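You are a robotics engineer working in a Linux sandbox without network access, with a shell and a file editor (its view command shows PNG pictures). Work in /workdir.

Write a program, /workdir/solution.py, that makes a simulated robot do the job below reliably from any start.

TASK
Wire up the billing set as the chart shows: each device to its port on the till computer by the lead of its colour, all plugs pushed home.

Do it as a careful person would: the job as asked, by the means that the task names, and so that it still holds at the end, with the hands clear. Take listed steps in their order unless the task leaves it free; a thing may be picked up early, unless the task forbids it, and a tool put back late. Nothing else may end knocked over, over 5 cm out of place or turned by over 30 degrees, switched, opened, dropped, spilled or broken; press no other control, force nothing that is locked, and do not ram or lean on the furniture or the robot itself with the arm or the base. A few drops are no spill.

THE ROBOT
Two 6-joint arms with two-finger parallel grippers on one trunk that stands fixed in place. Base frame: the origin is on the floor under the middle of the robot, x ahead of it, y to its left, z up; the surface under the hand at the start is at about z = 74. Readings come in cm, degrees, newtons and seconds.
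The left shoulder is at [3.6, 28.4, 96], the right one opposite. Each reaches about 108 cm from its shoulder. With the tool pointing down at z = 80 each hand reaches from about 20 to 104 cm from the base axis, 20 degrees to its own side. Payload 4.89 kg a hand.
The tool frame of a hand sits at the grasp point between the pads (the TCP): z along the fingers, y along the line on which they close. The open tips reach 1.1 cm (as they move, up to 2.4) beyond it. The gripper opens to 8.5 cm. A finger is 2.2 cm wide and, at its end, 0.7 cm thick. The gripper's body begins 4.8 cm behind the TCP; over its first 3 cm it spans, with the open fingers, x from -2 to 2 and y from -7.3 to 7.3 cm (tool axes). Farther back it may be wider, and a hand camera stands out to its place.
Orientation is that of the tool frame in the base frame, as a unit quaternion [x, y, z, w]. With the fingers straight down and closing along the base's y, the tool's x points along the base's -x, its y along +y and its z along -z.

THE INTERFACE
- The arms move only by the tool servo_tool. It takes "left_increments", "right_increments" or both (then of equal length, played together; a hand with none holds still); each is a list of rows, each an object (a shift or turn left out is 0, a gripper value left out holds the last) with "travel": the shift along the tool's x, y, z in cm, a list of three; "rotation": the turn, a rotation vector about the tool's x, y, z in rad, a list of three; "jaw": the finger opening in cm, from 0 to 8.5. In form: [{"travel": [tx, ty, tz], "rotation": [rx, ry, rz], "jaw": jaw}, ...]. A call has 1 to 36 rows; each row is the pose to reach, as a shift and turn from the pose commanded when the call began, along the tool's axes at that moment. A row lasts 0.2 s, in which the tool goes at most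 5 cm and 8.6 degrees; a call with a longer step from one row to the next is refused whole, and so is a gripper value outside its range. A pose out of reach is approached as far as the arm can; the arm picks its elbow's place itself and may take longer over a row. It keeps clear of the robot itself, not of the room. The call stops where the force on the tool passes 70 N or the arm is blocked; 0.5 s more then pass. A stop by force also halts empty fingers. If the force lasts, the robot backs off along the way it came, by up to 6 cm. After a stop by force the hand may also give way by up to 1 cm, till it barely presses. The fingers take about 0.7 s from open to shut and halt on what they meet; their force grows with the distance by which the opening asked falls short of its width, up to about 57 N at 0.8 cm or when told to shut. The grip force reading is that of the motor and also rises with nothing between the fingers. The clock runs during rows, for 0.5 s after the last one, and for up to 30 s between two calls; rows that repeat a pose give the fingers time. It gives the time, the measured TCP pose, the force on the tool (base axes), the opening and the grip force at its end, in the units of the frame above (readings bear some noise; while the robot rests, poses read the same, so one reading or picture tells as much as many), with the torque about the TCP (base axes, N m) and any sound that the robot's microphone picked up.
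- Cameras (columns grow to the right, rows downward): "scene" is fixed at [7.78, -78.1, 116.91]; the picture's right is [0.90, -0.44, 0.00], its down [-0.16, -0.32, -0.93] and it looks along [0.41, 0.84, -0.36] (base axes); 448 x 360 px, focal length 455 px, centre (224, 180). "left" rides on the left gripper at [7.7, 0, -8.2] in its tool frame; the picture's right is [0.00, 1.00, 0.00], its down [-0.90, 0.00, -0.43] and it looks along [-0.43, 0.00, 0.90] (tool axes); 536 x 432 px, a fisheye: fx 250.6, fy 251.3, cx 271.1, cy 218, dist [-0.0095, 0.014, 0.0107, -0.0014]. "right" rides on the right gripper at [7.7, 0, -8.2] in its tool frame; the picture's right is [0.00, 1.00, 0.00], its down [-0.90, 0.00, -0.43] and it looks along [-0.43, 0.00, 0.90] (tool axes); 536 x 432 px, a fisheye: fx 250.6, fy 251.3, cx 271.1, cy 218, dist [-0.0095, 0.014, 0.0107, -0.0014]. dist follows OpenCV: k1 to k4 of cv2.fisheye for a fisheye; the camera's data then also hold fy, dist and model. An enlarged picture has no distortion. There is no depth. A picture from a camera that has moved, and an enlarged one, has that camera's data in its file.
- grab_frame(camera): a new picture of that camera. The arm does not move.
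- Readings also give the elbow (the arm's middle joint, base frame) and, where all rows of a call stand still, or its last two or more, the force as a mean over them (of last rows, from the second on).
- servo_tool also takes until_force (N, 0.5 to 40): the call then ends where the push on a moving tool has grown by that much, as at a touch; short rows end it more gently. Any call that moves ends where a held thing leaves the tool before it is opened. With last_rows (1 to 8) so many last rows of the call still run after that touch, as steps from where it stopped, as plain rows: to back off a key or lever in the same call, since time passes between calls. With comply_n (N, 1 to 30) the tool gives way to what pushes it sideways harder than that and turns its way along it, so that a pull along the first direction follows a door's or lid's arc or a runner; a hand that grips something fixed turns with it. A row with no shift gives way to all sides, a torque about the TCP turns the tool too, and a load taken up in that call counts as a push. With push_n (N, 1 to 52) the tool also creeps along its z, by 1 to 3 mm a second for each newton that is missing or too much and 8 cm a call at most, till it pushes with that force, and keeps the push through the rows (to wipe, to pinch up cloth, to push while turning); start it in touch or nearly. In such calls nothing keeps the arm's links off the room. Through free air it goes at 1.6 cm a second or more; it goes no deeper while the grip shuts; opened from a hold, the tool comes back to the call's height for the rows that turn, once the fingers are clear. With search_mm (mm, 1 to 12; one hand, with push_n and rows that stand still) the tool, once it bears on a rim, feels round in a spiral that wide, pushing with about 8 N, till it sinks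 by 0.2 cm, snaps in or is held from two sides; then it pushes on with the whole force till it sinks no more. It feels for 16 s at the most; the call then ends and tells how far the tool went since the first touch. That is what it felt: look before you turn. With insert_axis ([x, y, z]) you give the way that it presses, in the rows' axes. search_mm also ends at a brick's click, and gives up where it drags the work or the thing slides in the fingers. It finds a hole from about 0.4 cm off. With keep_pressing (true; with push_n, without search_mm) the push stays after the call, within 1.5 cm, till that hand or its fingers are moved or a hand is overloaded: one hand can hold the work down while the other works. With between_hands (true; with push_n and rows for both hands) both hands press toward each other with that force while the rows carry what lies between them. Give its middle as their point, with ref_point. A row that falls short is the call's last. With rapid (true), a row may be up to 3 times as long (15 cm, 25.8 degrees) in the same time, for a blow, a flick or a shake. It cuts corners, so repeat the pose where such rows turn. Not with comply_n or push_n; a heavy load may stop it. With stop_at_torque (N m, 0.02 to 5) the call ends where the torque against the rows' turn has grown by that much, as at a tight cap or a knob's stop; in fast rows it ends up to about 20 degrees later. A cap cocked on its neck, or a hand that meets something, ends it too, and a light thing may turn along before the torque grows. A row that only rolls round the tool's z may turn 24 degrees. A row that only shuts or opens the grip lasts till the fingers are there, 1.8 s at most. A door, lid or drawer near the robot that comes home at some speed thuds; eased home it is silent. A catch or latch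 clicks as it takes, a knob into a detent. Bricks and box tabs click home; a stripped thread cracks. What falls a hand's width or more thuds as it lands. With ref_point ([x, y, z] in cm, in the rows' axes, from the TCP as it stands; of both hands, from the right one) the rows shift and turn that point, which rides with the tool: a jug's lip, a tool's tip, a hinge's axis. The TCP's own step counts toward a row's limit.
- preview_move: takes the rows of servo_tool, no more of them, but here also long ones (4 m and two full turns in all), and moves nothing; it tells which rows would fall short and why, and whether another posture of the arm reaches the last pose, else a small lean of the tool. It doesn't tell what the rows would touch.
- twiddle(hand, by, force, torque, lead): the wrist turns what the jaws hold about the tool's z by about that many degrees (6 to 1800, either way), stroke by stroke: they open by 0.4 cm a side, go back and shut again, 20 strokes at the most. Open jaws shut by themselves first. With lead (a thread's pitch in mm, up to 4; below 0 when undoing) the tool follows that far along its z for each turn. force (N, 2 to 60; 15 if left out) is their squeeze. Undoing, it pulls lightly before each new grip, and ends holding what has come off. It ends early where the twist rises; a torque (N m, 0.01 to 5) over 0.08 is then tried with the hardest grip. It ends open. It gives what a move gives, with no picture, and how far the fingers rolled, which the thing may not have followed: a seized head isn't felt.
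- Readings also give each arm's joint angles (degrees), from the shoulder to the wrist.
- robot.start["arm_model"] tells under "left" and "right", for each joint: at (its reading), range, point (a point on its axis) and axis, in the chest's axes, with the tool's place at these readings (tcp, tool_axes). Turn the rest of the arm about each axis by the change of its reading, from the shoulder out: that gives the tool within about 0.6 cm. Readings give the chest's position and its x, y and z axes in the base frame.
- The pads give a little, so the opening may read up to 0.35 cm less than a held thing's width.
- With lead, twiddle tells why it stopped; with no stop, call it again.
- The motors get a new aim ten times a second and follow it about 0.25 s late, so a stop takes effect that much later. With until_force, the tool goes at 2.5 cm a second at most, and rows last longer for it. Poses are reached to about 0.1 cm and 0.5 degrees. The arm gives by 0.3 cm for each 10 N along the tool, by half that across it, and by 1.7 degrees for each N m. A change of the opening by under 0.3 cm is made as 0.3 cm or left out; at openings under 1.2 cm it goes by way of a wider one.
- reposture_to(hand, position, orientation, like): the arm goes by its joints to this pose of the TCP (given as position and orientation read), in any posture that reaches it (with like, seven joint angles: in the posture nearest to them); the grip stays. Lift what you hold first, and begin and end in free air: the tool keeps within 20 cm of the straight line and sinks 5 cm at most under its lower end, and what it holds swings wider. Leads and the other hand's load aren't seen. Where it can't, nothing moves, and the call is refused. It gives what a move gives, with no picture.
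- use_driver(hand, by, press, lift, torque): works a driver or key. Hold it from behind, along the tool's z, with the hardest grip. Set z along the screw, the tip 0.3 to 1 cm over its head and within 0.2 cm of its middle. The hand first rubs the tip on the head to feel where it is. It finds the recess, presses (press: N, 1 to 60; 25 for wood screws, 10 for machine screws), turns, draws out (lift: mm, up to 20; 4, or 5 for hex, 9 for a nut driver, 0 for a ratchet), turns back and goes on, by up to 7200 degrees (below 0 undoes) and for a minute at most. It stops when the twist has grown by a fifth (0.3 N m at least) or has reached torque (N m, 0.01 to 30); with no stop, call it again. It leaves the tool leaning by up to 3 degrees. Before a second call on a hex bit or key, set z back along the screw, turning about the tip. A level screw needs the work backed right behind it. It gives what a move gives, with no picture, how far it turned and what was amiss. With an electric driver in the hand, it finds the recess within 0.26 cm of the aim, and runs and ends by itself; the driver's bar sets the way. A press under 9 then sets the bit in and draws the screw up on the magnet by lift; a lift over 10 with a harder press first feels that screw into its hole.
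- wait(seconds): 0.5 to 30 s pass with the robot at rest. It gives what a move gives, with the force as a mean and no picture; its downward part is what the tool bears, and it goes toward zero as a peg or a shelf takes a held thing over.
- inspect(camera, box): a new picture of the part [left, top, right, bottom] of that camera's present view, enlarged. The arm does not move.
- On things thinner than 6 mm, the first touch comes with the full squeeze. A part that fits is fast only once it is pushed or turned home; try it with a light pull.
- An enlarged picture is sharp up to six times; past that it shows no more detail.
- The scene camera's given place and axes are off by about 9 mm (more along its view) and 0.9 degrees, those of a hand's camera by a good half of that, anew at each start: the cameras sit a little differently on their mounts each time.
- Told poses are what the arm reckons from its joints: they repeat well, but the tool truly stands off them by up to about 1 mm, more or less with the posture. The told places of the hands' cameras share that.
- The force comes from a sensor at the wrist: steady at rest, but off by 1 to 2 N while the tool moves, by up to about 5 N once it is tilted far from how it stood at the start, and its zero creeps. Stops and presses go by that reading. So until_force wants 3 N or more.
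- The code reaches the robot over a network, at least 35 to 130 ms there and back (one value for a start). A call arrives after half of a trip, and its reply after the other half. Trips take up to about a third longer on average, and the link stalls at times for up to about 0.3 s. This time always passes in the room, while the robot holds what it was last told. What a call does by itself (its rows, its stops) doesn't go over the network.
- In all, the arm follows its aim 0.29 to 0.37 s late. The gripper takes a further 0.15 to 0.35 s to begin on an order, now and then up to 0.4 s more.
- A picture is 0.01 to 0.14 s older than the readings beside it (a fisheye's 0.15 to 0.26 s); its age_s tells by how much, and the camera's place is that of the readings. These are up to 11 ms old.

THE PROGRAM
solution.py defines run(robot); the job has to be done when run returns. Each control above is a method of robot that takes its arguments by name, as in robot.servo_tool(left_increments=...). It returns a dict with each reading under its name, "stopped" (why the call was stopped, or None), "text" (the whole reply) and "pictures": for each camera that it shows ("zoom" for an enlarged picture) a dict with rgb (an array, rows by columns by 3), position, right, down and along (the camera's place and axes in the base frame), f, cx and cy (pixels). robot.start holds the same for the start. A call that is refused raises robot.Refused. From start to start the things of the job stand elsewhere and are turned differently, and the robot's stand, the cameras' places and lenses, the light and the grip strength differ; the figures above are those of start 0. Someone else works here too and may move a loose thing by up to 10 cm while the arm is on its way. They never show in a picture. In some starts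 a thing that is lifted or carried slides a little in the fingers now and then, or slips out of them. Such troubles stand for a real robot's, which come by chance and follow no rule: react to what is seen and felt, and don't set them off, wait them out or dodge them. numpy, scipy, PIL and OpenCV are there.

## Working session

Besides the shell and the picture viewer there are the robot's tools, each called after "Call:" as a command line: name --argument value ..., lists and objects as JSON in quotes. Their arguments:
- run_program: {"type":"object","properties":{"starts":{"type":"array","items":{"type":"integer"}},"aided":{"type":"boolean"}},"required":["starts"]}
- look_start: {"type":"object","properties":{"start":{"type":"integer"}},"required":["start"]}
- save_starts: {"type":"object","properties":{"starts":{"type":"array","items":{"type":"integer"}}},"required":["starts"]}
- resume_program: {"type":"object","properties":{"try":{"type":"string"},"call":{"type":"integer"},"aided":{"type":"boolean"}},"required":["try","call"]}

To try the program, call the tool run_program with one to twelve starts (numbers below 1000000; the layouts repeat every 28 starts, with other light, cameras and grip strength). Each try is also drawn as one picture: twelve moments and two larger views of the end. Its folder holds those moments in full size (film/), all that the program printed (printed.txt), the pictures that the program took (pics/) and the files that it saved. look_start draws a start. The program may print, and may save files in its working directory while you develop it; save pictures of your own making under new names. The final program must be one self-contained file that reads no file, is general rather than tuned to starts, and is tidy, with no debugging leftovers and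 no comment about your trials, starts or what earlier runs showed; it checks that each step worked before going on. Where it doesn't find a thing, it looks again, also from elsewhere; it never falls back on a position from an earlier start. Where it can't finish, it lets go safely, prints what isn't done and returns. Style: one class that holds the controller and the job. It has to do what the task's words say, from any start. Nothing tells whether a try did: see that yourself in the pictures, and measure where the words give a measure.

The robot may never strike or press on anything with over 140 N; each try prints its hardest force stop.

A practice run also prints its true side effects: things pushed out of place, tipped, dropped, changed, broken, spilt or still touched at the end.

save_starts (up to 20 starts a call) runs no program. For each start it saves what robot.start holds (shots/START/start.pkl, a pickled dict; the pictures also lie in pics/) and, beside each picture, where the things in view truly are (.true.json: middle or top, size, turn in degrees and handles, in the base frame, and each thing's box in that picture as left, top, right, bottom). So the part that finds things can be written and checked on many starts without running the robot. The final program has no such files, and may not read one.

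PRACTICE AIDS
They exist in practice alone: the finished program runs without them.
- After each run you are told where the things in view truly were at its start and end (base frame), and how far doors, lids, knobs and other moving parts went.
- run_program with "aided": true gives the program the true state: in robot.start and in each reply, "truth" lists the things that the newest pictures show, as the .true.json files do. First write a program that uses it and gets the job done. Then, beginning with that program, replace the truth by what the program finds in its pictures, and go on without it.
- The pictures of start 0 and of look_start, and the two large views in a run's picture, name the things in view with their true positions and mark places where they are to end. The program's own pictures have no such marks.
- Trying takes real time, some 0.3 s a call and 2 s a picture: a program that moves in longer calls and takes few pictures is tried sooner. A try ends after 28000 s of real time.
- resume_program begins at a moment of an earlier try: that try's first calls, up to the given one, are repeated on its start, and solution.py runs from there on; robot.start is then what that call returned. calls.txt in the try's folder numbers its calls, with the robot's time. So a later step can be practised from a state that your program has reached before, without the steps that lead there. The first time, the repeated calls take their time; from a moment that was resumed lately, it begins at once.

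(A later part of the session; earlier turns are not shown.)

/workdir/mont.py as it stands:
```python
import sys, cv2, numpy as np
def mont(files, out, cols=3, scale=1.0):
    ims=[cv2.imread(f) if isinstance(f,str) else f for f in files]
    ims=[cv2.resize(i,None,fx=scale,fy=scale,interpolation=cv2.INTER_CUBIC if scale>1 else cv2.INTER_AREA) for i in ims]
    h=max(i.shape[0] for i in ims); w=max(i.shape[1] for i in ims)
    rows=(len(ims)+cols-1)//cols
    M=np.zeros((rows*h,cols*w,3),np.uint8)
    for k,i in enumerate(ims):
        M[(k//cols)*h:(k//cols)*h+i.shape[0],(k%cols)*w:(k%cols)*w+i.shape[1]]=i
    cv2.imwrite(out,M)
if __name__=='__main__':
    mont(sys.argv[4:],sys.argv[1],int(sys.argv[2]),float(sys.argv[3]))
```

```bash
cd /workdir && cat src/b_vhold.py src/b_ugrip.py
```

```text
def plug_shade(rgb, colour):
    """How strongly each pixel shows a plug's colour, with shadows partly evened out."""
    return np.maximum(tint(rgb, colour), 0) / np.sqrt(rgb.max(-1) + 10)


def softened(view, point, blur):
    """The view's picture, blurred by so many cm at a point."""
    return cv2.GaussianBlur(view["rgb"], (0, 0), blur * view["f"] / np.linalg.norm(point - view["eye"]))


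def held_points(view, grips, local):
    """Where points (m, 3) of a held plug are, for each of the grips (n, 4)."""
    position, tool = view["tool"]
    pitched = Rotation.from_euler("y", -grips[:, 3:], degrees=True).as_matrix()
    return position + (local @ pitched.transpose(0, 2, 1) + grips[:, None, :3]) @ hand_axes(tool).T


def edge_strips(colour):
    """Rows of points on either side of five edges of a plug.

    These are its upper front edge in the middle and at the corners, its lower and upper rear
    edges, and the end of its metal tip.
    """
    a, w, t = BODY / 2, PLUG[colour].width / 2, PLUG[colour].thickness / 2
    tip, top = a + PLUG[colour].tip, 0.05 if colour == "white" else RIM[colour][1] / 2 - 0.15
    middle = np.linspace(-0.7, 0.7, 6) * w
    corners = np.outer((-1, 1), np.linspace(w - 0.2, w - 0.1, 3)).ravel()
    flanks = np.outer((-1, 1), np.linspace(0.45, w - 0.1, 3)).ravel()
    metal = np.linspace(-1, 1, 6) * (RIM[colour][0] / 2 - 0.25)
    rows = [(a - 0.1, middle, t - 0.1), (a - 0.02, middle, t - 0.02),
            (a - 0.1, corners, t - 0.1), (a - 0.02, corners, t - 0.02),
            (0.08 - a, flanks, 0.08 - t), (0.03 - a, flanks, 0.03 - t),
            (0.15 - a, middle, t), (-a, middle, t - 0.15),
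            (tip - 0.1, metal, top - 0.03), (tip, metal, top + 0.03)]
    return np.array([(ahead, left, up) for ahead, lefts, up in rows for left in lefts])


def fit_grip(views, grip, colour):
    """See how high and how steeply a plug sits in the fingers, beginning with how it sat before.

    Only edges that show in all of the views count, so that the background doesn't mislead.
    """
    steps = np.array(list(itertools.product([0], [0], np.arange(-1.0, 0.8, 0.03), np.arange(-24, 43, 2))))
    signs = []
    for view in views:
        rgb = softened(view, view["tool"][0], 0.022)
        image = np.dstack([plug_shade(rgb, colour), np.log(rgb + 10).mean(-1), 4 * chroma(rgb)])
        values = sample(image, project(view, held_points(view, grip + steps, edge_strips(colour))))
        sides = values.reshape(len(steps), 5, 2, -1, 4).mean(3)
        change = np.nan_to_num(sides[:, :, 0] - sides[:, :, 1])
        change[grip[3] + steps[:, 3] <= -8, 4] = 0
        front = np.maximum(change[:, 0, 0], 0)
        edges = np.log1p(np.linalg.norm(change[:, :, 1:], axis=-1) / 0.2)
        signs.append(np.c_[front / (front.max() + 1e-6), edges])
    scores = np.min(signs, axis=0) @ (1.5, 0.5, 0.7, 1, 0.5, 0.3 if colour == "white" else 0.5)
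    scores -= np.minimum(abs(steps), 20) @ (0, 0, 0.5, 0.04)
    return grip + steps[scores.argmax()]


def held_aside(view, grip, colour):
    """How far to the left of the middle between the fingers a held plug shows."""
    w, t = PLUG[colour].width / 2, PLUG[colour].thickness / 2
    image = plug_shade(softened(view, view["tool"][0], 0.022), colour)
    grips = np.array([(grip[0], left, *grip[2:]) for left in np.linspace(-0.4, 0.4, 81)])
    points = patch_points(np.linspace(-1, 1, 6), (0.05 - w, w - 0.05, -0.05 - w, w + 0.05)) + (0, 0, t - 0.12)
    values = np.nan_to_num(sample(image, project(view, held_points(view, grips, points))))
    inside, outside = np.log(values + 0.15 * values.max() + 1e-3).reshape(-1, 6, 2, 2).mean((1, 3)).T
    return grips[(inside - outside).argmax(), 1]


def plug_outline(colour, grow):
    """Points by the front, side and rear edges of a plug that is seen from behind and above."""
    w, t = PLUG[colour].width / 2 - 0.015, PLUG[colour].thickness / 2 - 0.12
    a, corner = BODY / 2 - 0.12, 0.065 + grow / np.sqrt(2)
    left = np.array([(a + corner, w / 2 - 0.075, t + corner), (-a, w + grow, 0.025),
                     (-a - corner, w / 2 + 0.16, -t - corner)])
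    return np.concatenate([left, left * (1, -1, 1)])


def plug_gap(view, socket, colour):
    """The score (up to 1) of the best plug in a socket, and how far its body stands off the face."""
    steps = np.array(list(itertools.product(np.arange(-0.2, PLUG[colour].tip + 0.2, 0.05),
                                            np.linspace(-0.2, 0.2, 5), np.linspace(-0.08, 0.08, 5),
                                            np.linspace(-0.08, 0.08, 5))))
    gap, left, rise, skew = steps.T[:, :, None]

    def shown(local):
        back = BODY / 2 - local[:, 0]
        points = np.stack([-gap - back, local[:, 1] + left + skew * back, local[:, 2] + rise * back], axis=-1)
        return sample(image, project(view, located(socket, SOCKET_Z, points)))

    image = plug_shade(softened(view, located(socket, SOCKET_Z, [-BODY / 2, 0, 0]), 0.03), colour)
    level = np.percentile(np.nan_to_num(shown(np.zeros((1, 3)))), 70)
    image = np.minimum(image / max(level, 2), 1) ** 2
    scores = np.nan_to_num(shown(plug_outline(colour, -0.07)) - shown(plug_outline(colour, 0.07))).mean(1)
    scores -= abs(steps) @ (0, 0.1, 0.6, 0.3)
    return scores.max(), steps[scores.argmax(), 0]


def grasp_pose(place, height, tilt=TILT):
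    """The tool's pose that takes what lies at a place, with the fingertips at this height."""
    axes = tool_axes(place[2], tilt)
    return located(place, TABLE_Z + height, [-0.2, 0, 0]) - FINGERTIP * axes[:, 2], axes


def gripped(place, width, side):
    """The place and width that the fingers close on.

    From a side (1 is its left, -1 its right), a plug is taken by its ends, next to its cable.
    """
    if not side:
        return place, width
    return np.array([*located(place, 0, [0.55, 1.25 * side, 0])[:2], wrap(place[2] - 90 * side)]), 4.3


def raised(pose, height):
    return pose[0] + UP * height, pose[1]


def hand_axes(tool):
    """The axes (ahead, left, up) of a plug that was taken as it lay flat."""
    return tool @ tool_axes(0, TILT).T


def plugging_pose(socket, grip, gap):
    """The tool's pose that holds a plug's body this far in front of a socket.

    A grip is the plug's (ahead, left, up, pitch) from the TCP, in the hand's axes.
    """
    axes = tool_axes(socket[2], TILT - grip[3])
    return located(socket, SOCKET_Z, [-BODY / 2 - gap, 0, 0]) - hand_axes(axes) @ grip[:3], axes


def gripper_points(opening):
    """Points on the outside of the gripper and its camera, in tool axes."""
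    rings = [(1.1, opening / 2 + 0.7, 0), (1.1, opening / 2 + 1.4, 3.0), (1.4, opening / 2 + 3.1, 3.8),
             (1.4, opening / 2 + 3.1, 5.8), (2.0, 6.5, 8.5), (3.8, 6.0, 10.2)]
    points = [(a * x, b * y, FINGERTIP - back) for x, y, back in rings
              for a in (-1, 0, 1) for b in (-1, 1)]
    return np.array(points + list(itertools.product((6, 10), (-3, 0, 3), (-6.5,))))


def clearance(points, blocks):
    """The least level distance from the points to any block that reaches up to them."""
    table = np.array([(*place, *block) for place, block in blocks]).reshape(-1, 7)
    x, y, yaw, setback, depth, width, height = table.T
    local = (points[:, :1] - x + 1j * (points[:, 1:2] - y)) * np.exp(-1j * np.radians(yaw))
    outside = np.maximum(abs(local.real - setback - depth / 2) - depth / 2, abs(local.imag) - width / 2)
    return outside[points[:, 2:] < TABLE_Z + height + 0.3].min(initial=20)


def apart(holds, margin=0.0):
    """Whether both hands have room at these places {hand: place}."""
    between = (holds["left"] - holds["right"])[:2]
    return between[1] > 14 + margin and np.linalg.norm(between) > HANDS_APART + margin


def plug_block(colour, height=0.0):
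    """A plug with its tip and the sleeve behind it, as a block about the plug's place."""
    width, thickness, tip = PLUG[colour]
    return -BODY / 2 - 0.8, BODY + 0.8 + tip, width, height + thickness


def finger_points(place, width):
    """Points of the table that the fingers cover as they close on something this wide."""
    across = np.outer((-1, 1), width / 2 + np.array([0.2, 0.9, 1.55])).ravel()
    return located(place, LYING_Z, patch_points((-1.4, -0.2, 1.0), across))


def area_under(mask, grid, place, ahead, half_width):
    """The area (cm2) that a mask covers in a box about a place."""
    local = np.stack(np.meshgrid(np.arange(*ahead, CELL), np.arange(-half_width, half_width, CELL), 0.0), -1)
    return on_grid(mask, grid, located(place, 0, local[:, :, 0])).sum() * CELL ** 2


def crowding(others, grid, place, width):
    """The area of other leads where the fingers would close on a place."""
    return area_under(others, grid, place, (-1.4, 1.0), width / 2 + 1.3)


def overlaid(others, grid, place, width):
    """Whether another lead lies on a plug."""
    return area_under(others, grid, place, (-1.2, 1.2), width / 2 - 0.1) > 0.2


def other_leads(masks, colour):
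    """Where a lead of any other colour shows."""
    return np.float32(np.max([mask for other, mask in masks.items() if other != colour], axis=0) > 0.8)


def loop_between(sockets):
    """About the course that a lead takes between two sockets."""
    middle, half = np.mean(sockets, axis=0), abs(sockets[0][1] - sockets[1][1]) / 2
    depth = 2 + 0.87 * np.sqrt(max(LEAD_SPAN ** 2 / 4 - half ** 2, 0))
    angles = np.linspace(0, np.pi, 60)
    across = np.sign(np.cos(angles)) * abs(np.cos(angles)) ** (2 / 3)
    return middle[:2] + np.stack([-depth * abs(np.sin(angles)) ** (2 / 3), (half + 1) * across], axis=-1)


def depth_in(loop, point):
    """How far inside a loop a point lies; below 0 outside of it."""
    return cv2.pointPolygonTest(loop[:, :2].astype(np.float32), point[:2].tolist(), True)


def distance_to(course, points):
    """The least level distance from any of the points to a course."""
    return np.linalg.norm(course[:, None, :2] - points[:, :2], axis=-1).min()


def find_cable(mask, grid, place):
    """The place of the cable that runs by a place, in a list that is empty if there is none."""
    local = (grid[mask > 0.8] - located(place, LYING_Z, [0, 0, 0])) @ level_axes(place[2])
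    local = local[(abs(local[:, 0]) < 1.5) & (abs(local[:, 1]) < 1.3)]
    if len(local) < 40:
        return []
    slope, left = np.polyfit(local[:, 0], local[:, 1], 1)
    return [beside(place, left) + (0, 0, bearing((1, slope)))]


def rim_points(colour, grow):
    """Points round a socket's rim, grown by so much, as (ahead, left, up)."""
    w, h = np.divide(RIM[colour], 2)
    if colour == "white":
        angles = np.linspace(0, 2 * np.pi, 24, endpoint=False)
        return (w + grow) * np.stack([0 * angles, np.cos(angles), np.sin(angles)], axis=-1)
    run = np.linspace(-0.8, 0.8, 6)
    half = np.array([(0, t * w, h + grow) for t in run] + [(0, w + grow, t * h) for t in run])
    return np.concatenate([half, -half])


def find_rim(view, place, colour, reach):
    """The score (up to 1) and place of the best thin, bright rim of a socket near a place."""
    for blur, span, count in ((0.03, reach, int(reach / 0.03) | 1), (0.015, 0.08, 17)):
        light = np.log(softened(view, located(place, SOCKET_Z, [0, 0, 0]), blur).min(-1) + 10)
        steps = np.linspace(-span, span, count)
        shifts = patch_points(steps, steps)[:, None]
        inner, line, outer = (
            sample(light, project(view, located(place, SOCKET_Z, shifts + rim_points(colour, grow))))
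            for grow in (-0.13, 0, 0.13))
        ridge = np.nan_to_num(line - np.maximum(inner, outer))
        scores = (np.tanh(ridge / 0.2) + 0.1 * np.tanh(ridge)).mean(1) / 1.1
        place = np.array([*located(place, 0, shifts[scores.argmax(), 0])[:2], place[2]])
    return scores.max(), place


def arc_lengths(course):
    """How far along a lead each point of its course lies."""
    arc = np.r_[0, np.cumsum(np.linalg.norm(np.diff(course, axis=0), axis=1))]
    return arc * min(1, (LEAD_SPAN + 1) / max(arc[-1], 1))


def drawn_along(end, start, target, length, give=np.inf):
    """Where a lead's end comes to lie when a point this far along the lead is drawn to a target.

    The end is pushed away if that point comes nearer to it by more than the stiff cable gives.
    """
    if length < 1:
        return target
    least = np.linalg.norm((end - start)[:2]) - give
    for point in np.linspace(start[:2], target[:2], 6)[1:]:
        behind = end[:2] - point
        distance = max(np.linalg.norm(behind), 1e-6)
        if not least <= distance <= length:
            end = np.r_[point + behind * min(max(distance, least), length) / distance, bearing(behind)]
    return end
```

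```bash
cd /workdir && cat src/c_core.py && cat src/z_dev.py && cat lg.sh && ls runs 2>/dev/null | tail -5; ls
```

```text
class Wiring:
    """Drives the two hands and their cameras, and does the job with them."""

    def __init__(self, robot):
        self.robot = robot
        self.reading = robot.start
        self.aim = {hand: self.pose(hand) for hand in HANDS}
        self.lens = {hand: (robot.start["pictures"][hand], self.pose(hand)) for hand in HANDS}
        self.mount = {hand: np.zeros(6) for hand in HANDS}
        self.shades = {hand: dict(LABEL_CHROMA) for hand in HANDS}
        self.misreadings = {hand: [np.zeros(4)] for hand in HANDS}
        # Where the till's face stood at first, and where it and each colour's device socket stand now.
        self.counter, self.places = np.zeros(3), {}
        # The map of the table, with where each colour shows on it and where any other one does.
        self.grid, self.masks, self.others = None, {}, {}
        # For each lead its loose plugs, its course, and the leads that lie on it.
        self.plugs, self.courses, self.covers = {}, {}, {}
        # How the plug sits in each hand that holds one, and the places at which a grasp has failed.
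        self.grips, self.missed = {}, []
        # For each (colour, end) with a plug in it, whether that is known to be home.
        self.filled = {}
        self.setbacks, self.rolls, self.retakes, self.repushes = (collections.Counter() for _ in range(4))

    # ----- moving -----

    def pose(self, hand):
        return (np.array(self.reading[f"{hand}_position"], float),
                Rotation.from_quat(self.reading[f"{hand}_orientation"]).as_matrix())

    def force(self, hand):
        return np.array(self.reading[f"{hand}_contact_force"], float)

    def width(self, hand):
        return self.reading[f"{hand}_width"]

    def offset(self, hand, pose):
        """The shift and turn from the commanded pose to another, in tool axes."""
        position, axes = self.aim[hand]
        return (pose[0] - position) @ axes, Rotation.from_matrix(axes.T @ pose[1]).as_rotvec()

    def move(self, goals, jaws=None, step=4.0, hold=1, touching=False, **options):
        """Take the hands straight to their poses, together; tells whether they got there."""
        offsets = {hand: self.offset(hand, pose) for hand, pose in goals.items()}
        count = max(max(np.linalg.norm(shift) / step, np.degrees(np.linalg.norm(turn)) / 7.5)
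                    for shift, turn in offsets.values())
        count = int(np.clip(np.ceil(count), 1, 36 - hold))
        parts = [k / count for k in range(1, count + 1)] + [1] * hold
        for hand, (shift, turn) in offsets.items():
            jaw = {"jaw": jaws[hand]} if jaws and hand in jaws else {}
            options[f"{hand}_increments"] = [
                {"travel": (shift * part).tolist(), "rotation": (turn * part).tolist(), **jaw}
                for part in parts]
        self.reading = self.robot.servo_tool(**options)
        stopped = self.reading["stopped"] or ""
        arrived = not stopped
        for hand, goal in goals.items():
            self.aim[hand] = goal
            shift, turn = self.offset(hand, self.pose(hand))
            astray = np.linalg.norm(shift) > 0.4 or np.linalg.norm(turn) > 0.04
            if stopped or (astray and not touching):
                self.aim[hand], arrived = self.pose(hand), False
            elif not touching:
                self.aim[hand] = (goal[0] + goal[1] @ shift / 3,
                                  goal[1] @ Rotation.from_rotvec(turn / 3).as_matrix())
        for hand in list(self.grips):
            if self.width(hand) < 0.9 or f"({hand} hand): the held thing left" in stopped:
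                del self.grips[hand]
        return arrived

    def convey(self, goals, **options):
        """Move while plugs may be held; if a hand loses its plug, the move is taken up again."""
        held = len(self.grips)
        arrived = self.move(goals, **{"step": 2.5, "hold": 0, **options})
        return self.convey(goals, **options) if len(self.grips) < held else arrived

    def reaches(self, hand, *poses):
        """Whether the hand could go through these poses from where it is."""
        rows = [{"travel": shift.tolist(), "rotation": turn.tolist()}
                for shift, turn in (self.offset(hand, pose) for pose in poses)]
        reply = self.robot.preview_move(**{f"{hand}_increments": rows})
        return "every row is in reach" in reply["text"]

    def parked(self, hand):
        return np.array([38.0, self.counter[1] + SIDE[hand] * 34, 102.0]), tool_axes(0, 0)

    def make_way(self, hand, *places):
        """Park a hand, farther out and up if the other one is to work at places on its side."""
        position, axes = self.parked(hand)
        excess = max([SIDE[hand] * (place[1] - position[1]) + 30 for place in places] + [0])
        if excess:
            self.convey({hand: (position + 8 * UP, axes)}, step=4)
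        self.convey({hand: (position + (0, SIDE[hand] * excess, 8 * bool(excess)), axes)}, step=4)

    def at_height(self, hand, z):
        position, axes = self.aim[hand]
        return np.r_[position[:2], z], axes

    def shifted(self, hand, shift):
        position, axes = self.aim[hand]
        return position + shift, axes

    def lift_of(self, hand):
        """How high a hand's fingertips are above the table."""
        return self.aim[hand][0][2] - FINGERTIP - TABLE_Z

    # ----- finding the till and the devices -----

    def look(self, hand, target, angle):
        """An enlarged picture that reaches this angle to each side of a point."""
        lens, (then_position, then_axes) = self.lens[hand]
        position, axes = self.pose(hand)
        seen = then_position + then_axes @ ((target - position) @ axes) - lens["position"]
        right, down, along = np.array([lens["right"], lens["down"], lens["along"]]) @ seen
        across = max(np.hypot(right, down), 1e-6)
        pixel = np.array([right, down]) / across * np.arctan2(across, along) * lens["f"]
        size = np.array(lens["rgb"].shape[1::-1])
        half = min(int(lens["f"] * np.radians(angle)), size.min() // 2)
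        pixel = np.clip(pixel + (lens["cx"], lens["cy"]), half, size - half).astype(int)
        box = [*(pixel - half).tolist(), *(pixel + half).tolist()]
        zoom = self.robot.inspect(camera=hand, box=box)["pictures"]["zoom"]
        view = {"rgb": zoom["rgb"].astype(np.float32), "f": zoom["f"], "tool": (position, axes),
                "centre": np.array([zoom["cx"], zoom["cy"]]),
                "told": (np.array(zoom["position"]),
                         np.array([zoom["right"], zoom["down"], zoom["along"]]))}
        return remounted(view, self.mount[hand])

    def find_counter(self):
        """Find the till's row of labels roughly, from one place after another."""
        for x, y in ((40, 0), (36, 16), (36, -16), (50, 0), (32, 0)):
            self.move({hand: (np.array([x, y + SIDE[hand] * 14, 99.0]), tool_axes(0, 28))
                       for hand in HANDS}, hold=2)
            views = [self.look(hand, np.array([x + 17, y + SIDE[hand] * 9, LABEL_Z]), 35)
                     for hand in HANDS]
            score, place = max((find_labels(view, (x + 17, y, 0), (12, 26), PORTS, LABEL_CHROMA)
                                for view in views), key=lambda found: found[0])
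            if score > 2:
                self.places["till"], self.counter = place, place * (1, 1, 0)
                return
        raise RuntimeError("the till was not found")

    def calibrate(self, hand):
        """Work out how this hand's camera sits on its mount, from four views of the till."""
        side = SIDE[hand]
        for distance in (23, 25, 21):
            self.mount[hand] = np.zeros(6)
            target = located(self.places["till"], LABEL_Z, [0, 0, 0])
            views, places = [], []
            for yaw, tilt in ((0, 12), (side * 28, 25), (0, 40), (-side * 38, 25)):
                self.move({hand: viewpoint(target, distance, yaw, tilt),
                           OTHER[hand]: self.parked(OTHER[hand])}, hold=2)
                view = self.look(hand, target, 29)
                score, place = find_labels(view, self.places["till"], (4, 14), PORTS, LABEL_CHROMA)
                if score > 1.5:
                    views.append(view)
                    places.append(place)
            if len(views) >= 3:
                mount, place, misfit = fit_mount(views, places)
                self.note("mount", hand, mount, place, misfit)
                if misfit < 0.08:
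                    self.mount[hand], self.places["till"], self.counter = mount, place, place * (1, 1, 0)
                    views = [remounted(view, mount) for view in views]
                    self.shades[hand] = {
                        colour: np.nanmedian([label_shade(view, beside(place, offset)) for view in views], 0)
                        for colour, offset in PORTS.items()}
                    return
            self.find_counter()
        raise RuntimeError(f"the {hand} camera could not be calibrated")

    def seek(self, hand, view, name):
        """Note where the till, or the device of a colour, stands; tells whether the view shows it."""
        if name == "till":
            row, around, reach = PORTS, self.counter, (12, 20)
        else:
            row, around, reach = {name: 0}, beside(self.counter, SIDE[DEVICE_HAND[name]] * 26), (12, 15)
        score, place = find_labels(view, around, reach, row, self.shades[hand], (0, -8, 8, -18, 18, -32, 32))
        place, misfit = fit_labels(view, place, row)
        found = score > 0.4 * len(row) and misfit < (0.16 if name == "till" else 0.08)
        if not found or name not in self.places or abs(place - self.places[name]) @ (1, 1, .2) > 0.9: self.note("seek", name, found, score, place, misfit, self.places.get(name))  # dev
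        if found and (name != "till" or (abs(place - self.places[name]) > (0.8, 0.6, 3)).any()):
            self.places[name] = place
        return found

    def find_set(self):
        """Find the till and the devices anew, looking from elsewhere for those that don't show."""
        missing = ["till", *COLOURS]
        for offset, tilt in ((22, 22), (16, 14), (28, 14), (34, 28)):
            targets = {hand: located(self.counter, LABEL_Z, [0, SIDE[hand] * offset, 0]) for hand in HANDS}
            self.move({hand: viewpoint(target, 27, 0, tilt) for hand, target in targets.items()},
                      dict.fromkeys(HANDS, 8.5), hold=2)
            middle = located(self.counter, LABEL_Z, [0, 0, 0])
            if "till" in missing and self.seek("left", self.look("left", middle, 23), "till"):
                missing.remove("till")
            for hand, target in targets.items():
                wanted = [name for name in missing if DEVICE_HAND.get(name) == hand]
                view = self.look(hand, target, 30) if wanted else None
                missing = [name for name in missing if not (name in wanted and self.seek(hand, view, name))]
            if not missing:
                return

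    def find_again(self, hand, colour, end):
        """Look for a socket that isn't where it was, with the plug still in hand."""
        name = "till" if end == "till" else colour
        self.convey({hand: self.at_height(hand, 88)}, until_force=10)
        for yaw in (0, 20, -20):
            target = located(self.socket(colour, end), LABEL_Z, [0, 0, 0])
            self.move({hand: viewpoint(target, 29, yaw, 22, 20)}, step=2.5, hold=2)
            if self.seek(hand, self.look(hand, target, 30), name):
                return True
        return False

    def socket(self, colour, end):
        return beside(self.places["till"], PORTS[colour]) if end == "till" else self.places[colour]

    def seat_of(self, colour, end, gap=0.0):
        """The place of a plug that sticks in its socket, this far from home."""
        socket = self.socket(colour, end)
        return socket - (BODY / 2 + gap) * heading(socket[2])

    def set_socket(self, colour, end, place):
        if end == "till":
            self.places["till"] = beside(place, -PORTS[colour])
        else:
            self.places[colour] = place

    def open_ends(self, colour):
        return [end for end in ENDS if (colour, end) not in self.filled]

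    def seats(self, colour):
        """The places of those plugs of a lead that are in their sockets."""
        return [self.seat_of(colour, end) for end in ENDS if (colour, end) in self.filled]

    def blocks(self):
        """The housings, the plugs in them, and the edge of the next work place on the left."""
        return ([(place, block) for name, place in self.places.items() for block in BLOCKS[name]]
                + [(self.seat_of(*key), plug_block(key[0], 1.6)) for key in self.filled]
                + [(beside(self.counter, 45.5), (-35, 50, 18, 14))])

    def printer_excess(self):
        """How far the printer would have to move aside to leave room before the reader."""
        if "blue" not in self.places or "red" not in self.places or ("red", "device") in self.filled:
            return 0.0
        across = (self.places["blue"] - self.places["red"])[:2] @ heading(self.places["red"][2] + 90)[:2]
        return PRINTER_SPACING - across if across > 0 else 0.0

    def note(self, *words):  # dev
        pass  # dev


import pickle, sys, time, traceback
np.set_printoptions(precision=2, suppress=True, linewidth=220)


class Tap:
    def __init__(s, robot):
        s.r, s.start, s.n, s.truth, s.Refused = robot, robot.start, 0, None, robot.Refused
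    def __getattr__(s, name):
        def call(**kw):
            s.n += 1
            r = getattr(s.r, name)(**kw)
            if r.get('truth'): s.truth = r['truth']
            return r
        return call


def fmt(w):
    if isinstance(w, (float, np.floating)): return f'{w:.2f}'
    if isinstance(w, (list, tuple)): return '(' + ' '.join(map(fmt, w)) + ')'
    if isinstance(w, dict): return '{' + ' '.join(f'{k}:{fmt(v)}' for k, v in w.items()) + '}'
    return str(w)


class Dev(Wiring):
    def __init__(s, robot):
        s.log = open('log.txt', 'w'); s.views = []
        super().__init__(Tap(robot))
    def note(s, *words):
        s.log.write(f"[{s.robot.n} {s.reading['clock']:.0f}s] " + ' '.join(map(fmt, words)) + '\n'); s.log.flush()
    def look(s, hand, target, half):
        v = super().look(hand, target, half)
        m = {k: x for k, x in v.items() if k != 'rgb'}
        L = sys._getframe(1).f_locals
        f = sys._getframe(1)
        while f.f_code.co_name.startswith('<') or f.f_code.co_name == 'look_down': f = f.f_back
        m.update(n=s.robot.n, tag=f.f_code.co_name, hand=hand, target=target, mount=s.mount[hand], truth=s.robot.truth,
                 places=dict(s.places), counter=s.counter, filled=dict(s.filled), missed=list(s.missed), grips=dict(s.grips), grip=s.grips.get(hand), end=L.get('end'), width=s.width(hand), shades=s.shades[hand], colour=L.get('colour'), shift=f.f_locals.get('shift'), setbacks=dict(s.setbacks))
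        s.views.append(m); pickle.dump(s.views, open('views.pkl', 'wb'))
        return v
    def read_table(s, views):
        super().read_table(views)
        s.note("survey", {c[0]: [np.round(p, 0).astype(int) for p in v] for c, v in s.plugs.items() if v})
    def move(s, goals, *a, **k):
        held = set(s.grips)
        ok = super().move(goals, *a, **k)
        f = sys._getframe(1)
        while f.f_code.co_name in ('convey', 'shut'): f = f.f_back
        if held - set(s.grips): s.note('LOST', held - set(s.grips), f.f_code.co_name)
        if not ok: s.note('SHORT', f.f_code.co_name, (s.reading['stopped'] or '')[11:75], {h: (g[0] - s.pose(h)[0], s.force(h)) for h, g in goals.items()})
        elif f.f_code.co_name not in ('push', 'press', 'draw_aside') and max(np.linalg.norm(s.force(h)) for h in HANDS) > 7: s.note('FORCE', f.f_code.co_name, [s.force(h) for h in HANDS])
        if 'heard' in s.reading and f.f_code.co_name not in ('push', 'press'): s.note('HEARD', f.f_code.co_name, s.reading['heard'])
        return ok


def run(robot):
    w = Dev(robot)
    try: w.run()
    except Exception: w.note('CRASH', traceback.format_exc())
    w.note('END', len(w.filled))
#!/bin/bash
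# lg.sh RUN [from to] : log without the routine lines
grep -vE '\] (mount|check|rim|ref|grip|push |survey|seek [a-z]+ True.*None)' runs/$1/log.txt | sed -E 's/ +/ /g; s/\[ /[/g; s/ \]/]/g; s/\.00//g' | awk -v a=${2:-0} -v b=${3:-9999} '{n=substr($1,2)+0; if(n>=a&&n<=b)print}' | cut -c1-${W:-200}
034_start142
034_start144
034_start145
034_start146
034_start157
b1.py
b2.py
b_haul.py
b_sl.py
ba.npy
ba2.npy
dbg.py
ds.py
dv.py
e1.py
e10.py
e11.py
e12.py
e13.py
e14.py
e15.py
e16.py
e17.py
e18.py
e2.py
e3.py
e4.py
e5.py
e6.py
e7.py
e8.py
e9.py
ed.py
f1.py
f2.py
fin.py
final.py
gd.py
ge.py
ge2.py
grips.pkl
gv.py
gv2.py
gv3.py
he_0.npy
he_16.npy
hl.py
lab1.py
lay.py
layouts.pkl
lays.py
lg.sh
lib.py
lint.py
meas.py
meas2.py
meas3.py
meas4.py
meas5.py
mk.sh
mont.py
mv.py
ng.py
pics
pl.py
q1.py
q2.py
q3.py
q4.py
q5.py
res.py
rf.py
runs
sh.py
shots
sim.py
sl.py
solution.py
sq.py
src
src_v1
src_v2
src_v3
src_v4
src_v4a
src_v5
src_v6
src_v7
src_v8
st1.py
start0
sv.py
t1.py
t10.py
t11.py
t12.py
t13.py
t14.py
t15.py
t16.py
t17.py
t18.py
t19.py
t2.py
t20.py
t21.py
t22.py
t23.py
t3.py
t4.py
t5.py
t6.py
t7.py
t8.py
t9.py
view
x1.py
x_apart.py
x_h.py
```

```bash
cd /workdir && W=170 ./lg.sh 034_start157 100 400 | head -90; cat q5.py; cat res.py; cat b2.py
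```

```text
[104 136s] order bgry {b:w g:bw y:r}
[104 136s] plan blue 1.80 (left right)
[114 146s] lift blue (white) 1.80
[151 202s] seek blue True 0.95 [56.15 38.42 -4.51] 0 [56.78 38.57 0.97]
[155 206s] order gry {w:b g:bw y:r}
[155 206s] plan green 10.55 (right)
[166 221s] look for green left ([49.24 24.39 87.]) [49.24 24.55 87.]
[166 221s] haul green right 9.52 [30.37 -20.85 -113.19] 27 [43.57 9.95 66.81]
[172 244s] look for green left ([49.27 9.85 50.]) [43.57 9.95 66.81]
[172 244s] haul green right 28.55 [30.37 -26.85 -117.09] 27 [45.63 2.98 62.91]
[178 259s] look for green left ([45.97 3.22 68.]) [45.63 2.98 62.91]
[178 259s] haul green right 20.90 None None [45.97 3.22 68.]
[181 263s] NOT SEEN CLOSE left green [45.97 3.22 68.]
[183 266s] look for green left ([45.94 3.22 69.]) [45.97 3.22 68.]
[183 266s] haul green right 20.96 None None [45.94 3.22 69.]
[186 269s] NOT SEEN CLOSE left green [45.94 3.22 69.]
[188 273s] look for green left ([45.94 3.19 69.]) [45.94 3.22 69.]
[188 273s] haul green right 20.95 None None [45.94 3.19 69.]
[191 276s] NOT SEEN CLOSE left green [45.94 3.19 69.]
[193 279s] look for green left ([45.94 3.19 65.]) [45.94 3.19 69.]
[193 279s] haul green right 20.98 None None [45.94 3.19 65.]
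[196 283s] NOT SEEN CLOSE left green [45.94 3.19 65.]
[196 283s] LAY DOWN green right [0.58 -0. -2.12 0.] [35.64 -19.34 -114.58] 41.86
[208 306s] order rgy {b:w w:b y:r}
[208 306s] plan red 1.34 (left right)
[216 317s] grasp red () {left:(1.72 77.03) right:(1.68 77.01)}
[218 317s] lift red () 0
[259 374s] order gy {b:rw w:b}
[259 374s] plan green 20.87 (left right)
[261 382s] tug green 10.05 right [42.77 -1.65 50.19] 0.40 0 [35.11 4.78 50.19]
[280 409s] order yg {b:r w:b}
[280 409s] plan yellow 4.23 (right)
[287 420s] grasp yellow () {right:(1.60 77.04)}
[291 423s] look for yellow left ([32.54 37.99 90.]) [32.47 38.32 94.]
[291 423s] haul yellow right 2.15 [36.37 -11.85 -85.44] 5 [32.9 31.71 94.56]
[296 432s] look for yellow left ([32.81 31.65 94.]) [32.9 31.71 94.56]
[296 432s] haul yellow right 0 None None [32.81 31.65 94.]
[303 442s] lift yellow () 0
[344 499s] order g {b:rw w:by}
[344 499s] plan green 0 (left right)
[354 508s] lift green () 0
[356 511s] RETAKE green right
[356 511s] LAY DOWN green right [0.6 -0. -2.14 0.] [46.31 -19.7 -75.05] 32.93
[364 527s] look for green right ([46.14 -19.81 -67.]) [46.31 -19.7 -75.05]
[364 527s] haul green left 0 None None [46.14 -19.81 -67.]
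[371 536s] lift green () 0
[373 538s] RETAKE green right
[373 538s] LAY DOWN green right [0.57 -0. -2.17 0.] [39.68 -19.36 -87.51] 30.40
[381 554s] look for green right ([39.54 -19.61 -64.]) [39.68 -19.36 -87.51]
[381 554s] haul green left 0 None None [39.54 -19.61 -64.]
[388 562s] lift green () 0
exec(open('dv.py').read())
V=pickle.load(open('runs/'+sys.argv[1]+'/views.pkl','rb'))
for v in V:
    if int(sys.argv[3])<=v['n']<=int(sys.argv[4]) and v['tag'] in('look_closely','note_grip','sight') and v['colour']==sys.argv[2]:
        t=min((t for t in v['truth'] if t['name']==v['colour']+' plug'),key=lambda t:np.linalg.norm(np.array(t['centre'])-v['tool'][0]))
        print(v['n'],v['tag'][:5],v['hand'][0],t['centre'],t['yaw'],t['tilt'],t['foot_top_z'],v['width'],v['grip'])
"""res.py RUN CALL BODY.py : build solution.py that resumes RUN at CALL with the state of the first view after it"""
import sys,pickle,base64,subprocess
run,call,body=sys.argv[1],int(sys.argv[2]),sys.argv[3]
V=pickle.load(open(f'runs/{run}/views.pkl','rb'))
v=next(v for v in V if v['n']>call)
st=dict(places=v['places'],counter=v['counter'],filled=v['filled'],setbacks=v['setbacks'],
  mount={h:[w for w in V if w['hand']==h][-1]['mount'] for h in('left','right')},
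  shades={h:[w for w in V if w['hand']==h][-1]['shades'] for h in('left','right')},
  grips=v['grips'])
if 'state' in v: st.update(v['state'])
def plain(x):
    import numpy as np
    if isinstance(x,np.ndarray): return f'np.array({x.tolist()})'
    if isinstance(x,dict): return '{'+','.join(f'{k!r}:{plain(y)}' for k,y in x.items())+'}'
    if isinstance(x,np.floating): return repr(float(x))
    return repr(x)
open('/tmp/extra.py','w').write(f'''
STATE={plain(st)}
def resumed(robot):
    start=dict(robot.start); start['pictures']={{h:robot.grab_frame(camera=h)['pictures'][h] for h in HANDS}}
    class R:
        def __getattr__(s,n): return getattr(robot,n)
    r=R(); r.start=start
    w=Dev(r); w.__dict__.update(STATE); return w
'''+open(body).read())
subprocess.run(['./mk.sh','/tmp/extra.py'])
def run(robot):
    w = resumed(robot)
    hand = max(HANDS, key=lambda h: w.pose(h)[0][0] - 10 * (w.pose(h)[0][2] > 82))
    p0, axes = w.pose(hand); ahead = hand_axes(axes)[:, 0] * (1, 1, 0); ahead /= np.linalg.norm(ahead)
    left = np.cross(UP, ahead)
    def show(t):
        T = robot.grab_frame(camera=hand).get('truth', [])
        T = [(x['name'][:2], x['centre'], x.get('tilt'), x.get('yaw')) for x in T if ('plug' in x['name'] and x['centre'][0] > 52 and abs(x['centre'][1] - p0[1]) < 5)]
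        print(t, (w.pose(hand)[0] - p0) @ np.c_[ahead, left, UP], w.force(hand), w.reading.get('heard'), (w.reading['stopped'] or '')[20:70], w.reading[hand + '_wrist_torque'], w.width(hand), T)
    w.move({hand: w.aim[hand]}, touching=True)
    show('start')
    w.move({hand: w.aim[hand]}, {hand: w.width(hand) + 0.5}, touching=True, hold=3)
    show('open')
    w.shut([hand])
    show('shut')
    for k in range(7):
        w.move({hand: (w.aim[hand][0] + 0.25 * ahead, axes)}, touching=True)
        show('push')
        if w.heard_snap() or w.force(hand) @ ahead < -39: break
    w.aim[hand] = w.pose(hand)
    w.move({hand: w.aim[hand]}, touching=True)
    w.release({hand: 3})
```

```bash
cd /workdir && cat src/a_head.py | sed -n 1,110p
```

```text
"""Wire up the billing set: each device to its port on the till, by the lead of its colour.

Lengths are in cm and angles in degrees, in the base frame unless a name says otherwise.
A "place" is (x, y, yaw) on the table. A plug's yaw points along its tip, a socket's into it.
"""
import collections
import itertools

import cv2
import numpy as np
from scipy.optimize import least_squares
from scipy.sparse import coo_matrix
from scipy.sparse.csgraph import dijkstra
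from scipy.spatial.transform import Rotation

HANDS = ("left", "right")
SIDE = {"left": 1, "right": -1}
OTHER = {"left": "right", "right": "left"}
UP = np.array([0.0, 0.0, 1.0])

# The billing set. Every socket sits under a label in the colour of its lead.
TABLE_Z, SOCKET_Z, LABEL_Z = 74.0, 76.2, 77.7
LABEL_SIZE = (3.35, 0.97)
PORTS = {"red": 8.0, "blue": 4.0, "white": 0.0, "green": -4.0, "yellow": -8.0}
COLOURS = tuple(PORTS)
ENDS = ("device", "till")
DEVICE = {"red": "reader", "blue": "printer", "white": "power supply", "green": "display",
          "yellow": "card terminal"}
DEVICE_HAND = {"red": "left", "blue": "left", "white": "right", "green": "right", "yellow": "right"}
LABEL_CHROMA = {"red": (0.55, -0.05), "blue": (-0.2, 0.35), "white": (0.0, 0.0),
                "green": (-0.4, -0.35), "yellow": (0.15, -1.1)}
RIM = {"red": (1.4, 0.63), "blue": (1.4, 0.63), "white": (0.72, 0.72), "green": (1.6, 0.63),
       "yellow": (1.37, 0.965)}
# Housings as blocks of (setback from the face, depth, width, height).
BLOCKS = {"till": [(0, 12.6, 20.8, 5.4)], "blue": [(0, 12.5, 10.5, 10.7)],
          "red": [(0, 9.5, 7, 5.4), (2.5, 6, 7, 13.5)],
          "green": [(0, 9.5, 7, 5.4), (2.5, 5, 12, 18)],
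          "yellow": [(0, 11.5, 6.8, 5.9)], "white": [(0, 12, 5.2, 4.8)]}

# The gripper fits before the reader's socket only if the printer's is this far from it.
PRINTER_SPACING = 12.8

# The leads. A plug's body is BODY long and has a metal tip; the cable is CABLE thick.
Plug = collections.namedtuple("Plug", "width thickness tip")
PLUG = {"red": Plug(1.7, 1.1, 0.9), "blue": Plug(1.7, 1.1, 0.9), "white": Plug(1.3, 1.3, 0.9),
        "green": Plug(2.0, 1.2, 0.9), "yellow": Plug(1.6, 1.4, 1.3)}
BODY, CABLE = 2.8, 0.4
# From plug to plug: when the lead lies straight, and at the most when both are held.
LEAD_SPAN, TAUT = 44.0, 42.4
# How far from a hand the far plug lies once the near one has been raised to a height.
HAUL_REACH = {5: 43.7, 12: 41.5, 17: 39.2, 21: 36.5, 24: 35.2, 27: 33.5, 30: 31.0}
LYING_Z = TABLE_Z + 0.6
# The pitch of the maps of the table.
CELL = 0.1

# What hinders a grasp or snarls a lead is rated; at this rating the lead is moved first.
TOO_AWKWARD = 20.0

# The robot.
CAMERA_IN_TOOL = np.array([7.7, 0.0, -8.2])
FINGERTIP = 2.43  # beyond the TCP, with the fingers nearly shut
TILT, UPRIGHT = 9.0, 2.0  # the tool's lean on a plug that is to go in, and on what is only drawn along
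GAPE = 1.1  # how much wider than a thing the fingers open for it
LOW_Z, CARRYING_Z = 80.3, 85.0
HANDS_APART = 24.0
ARM_BASE = {hand: np.array([6.0, SIDE[hand] * 42.0]) for hand in HANDS}


def heading(yaw):
    """The level unit vector that points at this yaw."""
    return np.array([np.cos(np.radians(yaw)), np.sin(np.radians(yaw)), 0.0])


def wrap(angle):
    return (angle + 180) % 360 - 180


def level_axes(yaw):
    """Columns ahead, left and up of something that stands level at this yaw."""
    return np.stack([heading(yaw), heading(yaw + 90), UP], axis=1)


def tool_axes(yaw, tilt):
    """Fingers down and leaning towards yaw by tilt, with the camera behind them."""
    lean = Rotation.from_euler("y", -tilt, degrees=True).as_matrix()
    return level_axes(yaw) @ lean @ np.diag([-1.0, 1.0, -1.0])


def located(place, z, local):
    """Points given as (ahead, left, up) of a place at height z."""
    return np.array([place[0], place[1], z]) + np.asarray(local, float) @ level_axes(place[2]).T


def beside(place, offset):
    """The place that lies this far to the left of another."""
    return np.array([*located(place, 0, [0, offset, 0])[:2], place[2]])


def viewpoint(target, distance, yaw, tilt, off_axis=24):
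    """The tool's pose that shows a point from this distance, clear of the fingers."""
    axes = tool_axes(yaw, tilt)
    eye = target - distance * tool_axes(yaw, tilt + off_axis)[:, 2]
    return eye - axes @ CAMERA_IN_TOOL, axes


def remounted(view, mount):
    """The view with its camera shifted by mount[:3] and turned by mount[3:], in tool axes."""
    tool = view["tool"][1]
    turn = Rotation.from_rotvec(tool @ mount[3:]).as_matrix()
    return {**view, "eye": view["told"][0] + tool @ mount[:3], "axes": view["told"][1] @ turn.T}
```

```bash
cd /workdir && python3 q5.py 034_start157 green 150 440 | cut -c1-150 | head -40; grep -E "\] (ref|grip|SLID) .*green" runs/034_start157/log.txt | head -20
```

```text
159 look_ r [44.2, -19.2, 74.6] 176.0 90 [74.0, 75.2] 3.08 None
163 note_ r [44.2, -19.2, 74.6] 176.0 90 [74.0, 75.2] 2.0 [ 0.58 -0.   -2.12  0.  ]
181 look_ l [45.9, 3.2, 75.0] -26.0 70 [73.7, 76.4] 3.08 None
186 look_ l [45.9, 3.2, 75.0] -26.0 70 [73.7, 76.4] 3.12 None
191 look_ l [45.9, 3.2, 75.0] -26.0 70 [73.7, 76.4] 3.08 None
196 look_ l [45.9, 3.2, 75.0] -26.0 70 [73.7, 76.4] 3.08 None
264 look_ r [46.0, 3.4, 74.6] -31.0 90 [74.0, 75.2] 1.52 None
348 look_ l [38.6, 10.4, 74.6] -23.0 90 [74.0, 75.2] 3.08 None
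349 look_ r [40.6, -21.3, 75.3] -153.0 59 [73.6, 77.0] 3.16 None
353 note_ l [38.7, 10.4, 74.6] -21.0 90 [74.0, 75.2] 2.0 [ 0.58  0.02 -2.14  0.  ]
354 note_ r [40.6, -21.2, 75.2] -152.0 61 [73.6, 76.9] 2.0 [ 0.6  -0.   -2.14  0.  ]
367 look_ r [46.1, -19.8, 75.2] -151.0 61 [73.6, 76.9] 3.12 None
371 note_ r [46.0, -19.9, 75.2] -148.0 61 [73.6, 76.9] 2.0 [ 0.57 -0.   -2.17  0.  ]
384 look_ r [39.7, -19.6, 75.3] -155.0 58 [73.6, 77.1] 3.12 None
388 note_ r [39.6, -19.7, 75.3] -151.0 58 [73.6, 77.1] 2.0 [ 0.58 -0.06 -2.16  0.  ]
393 sight r [53.6, -4.9, 77.0] -91.0 58 [75.2, 78.7] 2.0 [ 0.58 -0.06 -2.16  0.  ]
395 sight r [55.9, -4.9, 76.9] -91.0 58 [75.2, 78.7] 2.0 [ 0.58 -0.06 -2.16  0.  ]
410 sight r [55.8, -4.8, 76.9] -90.0 57 [75.1, 78.6] 2.0 [ 0.58 -0.06 -2.16  0.  ]
412 sight r [54.1, -4.5, 76.9] -90.0 57 [75.2, 78.7] 2.0 [ 0.58 -0.06 -2.16  0.  ]
427 sight r [55.9, -4.6, 77.0] -90.0 56 [75.2, 78.8] 2.0 [ 0.58 -0.06 -2.16  0.  ]
429 sight r [54.0, -5.0, 76.9] -90.0 56 [75.1, 78.7] 2.0 [ 0.58 -0.06 -2.16  0.  ]
437 sight l [51.1, 6.3, 76.1] -90.0 90 [75.5, 76.7] 2.0 [ 0.58  0.02 -2.14  0.  ]
439 sight l [53.0, 6.2, 76.1] -90.0 90 [75.5, 76.7] 2.0 [ 0.58  0.02 -2.14  0.  ]
[163 218s] ref right green [ 0.14 -2.  ]
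[353 508s] ref left green [ 0.2 -2. ]
[354 508s] ref right green [-0.43  8.  ]
[371 536s] ref right green [-0.46  8.  ]
[388 562s] ref right green [-0.07 -2.  ]
[395 574s] grip right green [ 0.17 -4.  ] -0.07
[412 603s] grip right green [ 0.11 -4.  ] -0.07
[429 640s] grip right green [ 0.08 -4.  ] -0.06
[439 659s] grip left green [0.02 0.  ] 0.02
[486 719s] ref right green [0.14 2.  ]
[493 729s] grip right green [ 0.17 -6.  ] -0.05
[514 772s] SLID right green [0.17 2.  ] -0.04
[532 812s] SLID right green [ 0.71 30.  ] -0.04
[552 837s] ref right green [ 0.26 -6.  ]
[559 848s] grip right green [-0.01  2.  ] -0.07
[575 878s] grip right green [ 0.08 -2.  ] -0.06
[592 908s] grip right green [ 0.05 -2.  ] -0.06
[612 932s] ref right green [ 0.17 -4.  ]
[619 943s] grip right green [ 0.11 -4.  ] -0.09
[636 972s] grip right green [ 0.08 -2.  ] -0.06
```

```bash
cd /workdir && cat mv.py; cat dv.py; python3 mv.py 4 0.45 034_start157:155,166,178,181,208,259,344,349,350,351,352,353 2>&1 | tail -3
```

```text
exec(open('dv.py').read())
# mv.py cols scale RUN:n1,n2 RUN:n..
ims=[]
for a in sys.argv[3:]:
    r,ns=a.split(':'); ns=[int(x) for x in ns.split(',')]
    for v in load('runs/'+r):
        if v['n'] in ns:
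            im=up(bgr(v)); im=(255*(im/255)**.75).astype(np.uint8); im=cv2.resize(im,(536,536)); cv2.putText(im,f"{r[-2:]} {v['n']} {v['tag']}",(5,30),0,1,(0,0,255),2); ims.append(im)
            if v['truth'] and v['colour']: print(r[-2:],v['n'],v['tag'],[(t['centre'],t['yaw'],t['tilt']) for t in v['truth'] if t['name']==v['colour']+' plug'])
mont(ims,'view/a.png',int(sys.argv[1]),float(sys.argv[2]))
import glob,pickle,re,sys,time,json
exec(''.join(open(f).read() for f in sorted(glob.glob('/workdir/src/[ab]_*.py'))))
from mont import mont
np.set_printoptions(precision=2,suppress=True,linewidth=220)
def load(run,tag=None):
    out=[]
    for m,f in zip(pickle.load(open(run+'/views.pkl','rb')),sorted(glob.glob(run+'/pics/*_zoom.png'),key=lambda f:int(f.split('/')[-1].split('_')[0]))):
        if tag and m['tag'] not in tag.split(): continue
        m['rgb']=cv2.imread(f)[...,::-1].astype(np.float32); m['run']=run
        out.append(m)
    return out
def runs(*pats):
    return sorted(sum((glob.glob(f'/workdir/runs/{p}') for p in pats),[]),key=lambda r:(r.split('/')[-1][:3],int(r.split('start')[-1])))
def bgr(v): return np.ascontiguousarray(np.clip(v['rgb'],0,255).astype(np.uint8)[...,::-1])
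def up(im): return np.ascontiguousarray(im[::-1,::-1])
def segs(im,v,S,col=(0,255,255)):
    for a,b in project(v,S): cv2.line(im,tuple((a*16).astype(int)),tuple((b*16).astype(int)),col,1,cv2.LINE_AA,4)
    return im
def start_truth(run):
    s=int(run.split('start')[-1])%28
    return [t for t in json.load(open(f'/workdir/shots/{s}/pics/000_scene.true.json'))['things'] if t['name'].endswith('plug')]
def tops(r,scale=.9,cols=2,out='view/a.png',sel=None):
    V=load(r,'survey'); ims=[]
    for k,(a,b) in enumerate(zip(V[::2],V[1::2])):
        if sel and k not in sel: continue
        t=a['counter']; G=table_grid(t[:2]-[31,38],t[:2]+[8,36])
        im=np.where((G[...,1]>t[1]-3+(a.get('shift') or (0,0))[1])[...,None],*[sample(v['rgb'],project(v,G)) for v in(a,b)])
        im=up(np.nan_to_num(im).astype(np.uint8)[...,::-1]); cv2.putText(im,f"{r.split('_')[-1]} n{a['n']}",(5,380),0,.7,(0,0,255),2); ims.append(im)
    if out: mont(ims,out,cols,scale)
    return ims
57 181 look_closely [([45.9, 3.2, 75.0], -26.0, 70), ([30.4, -26.9, 94.3], 153.0, 90)]
57 349 look_closely [([38.6, 10.4, 74.6], -23.0, 90), ([40.6, -21.3, 75.3], -153.0, 59)]
57 353 note_grip [([38.7, 10.4, 74.6], -21.0, 90), ([40.6, -21.2, 75.2], -152.0, 61)]
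```

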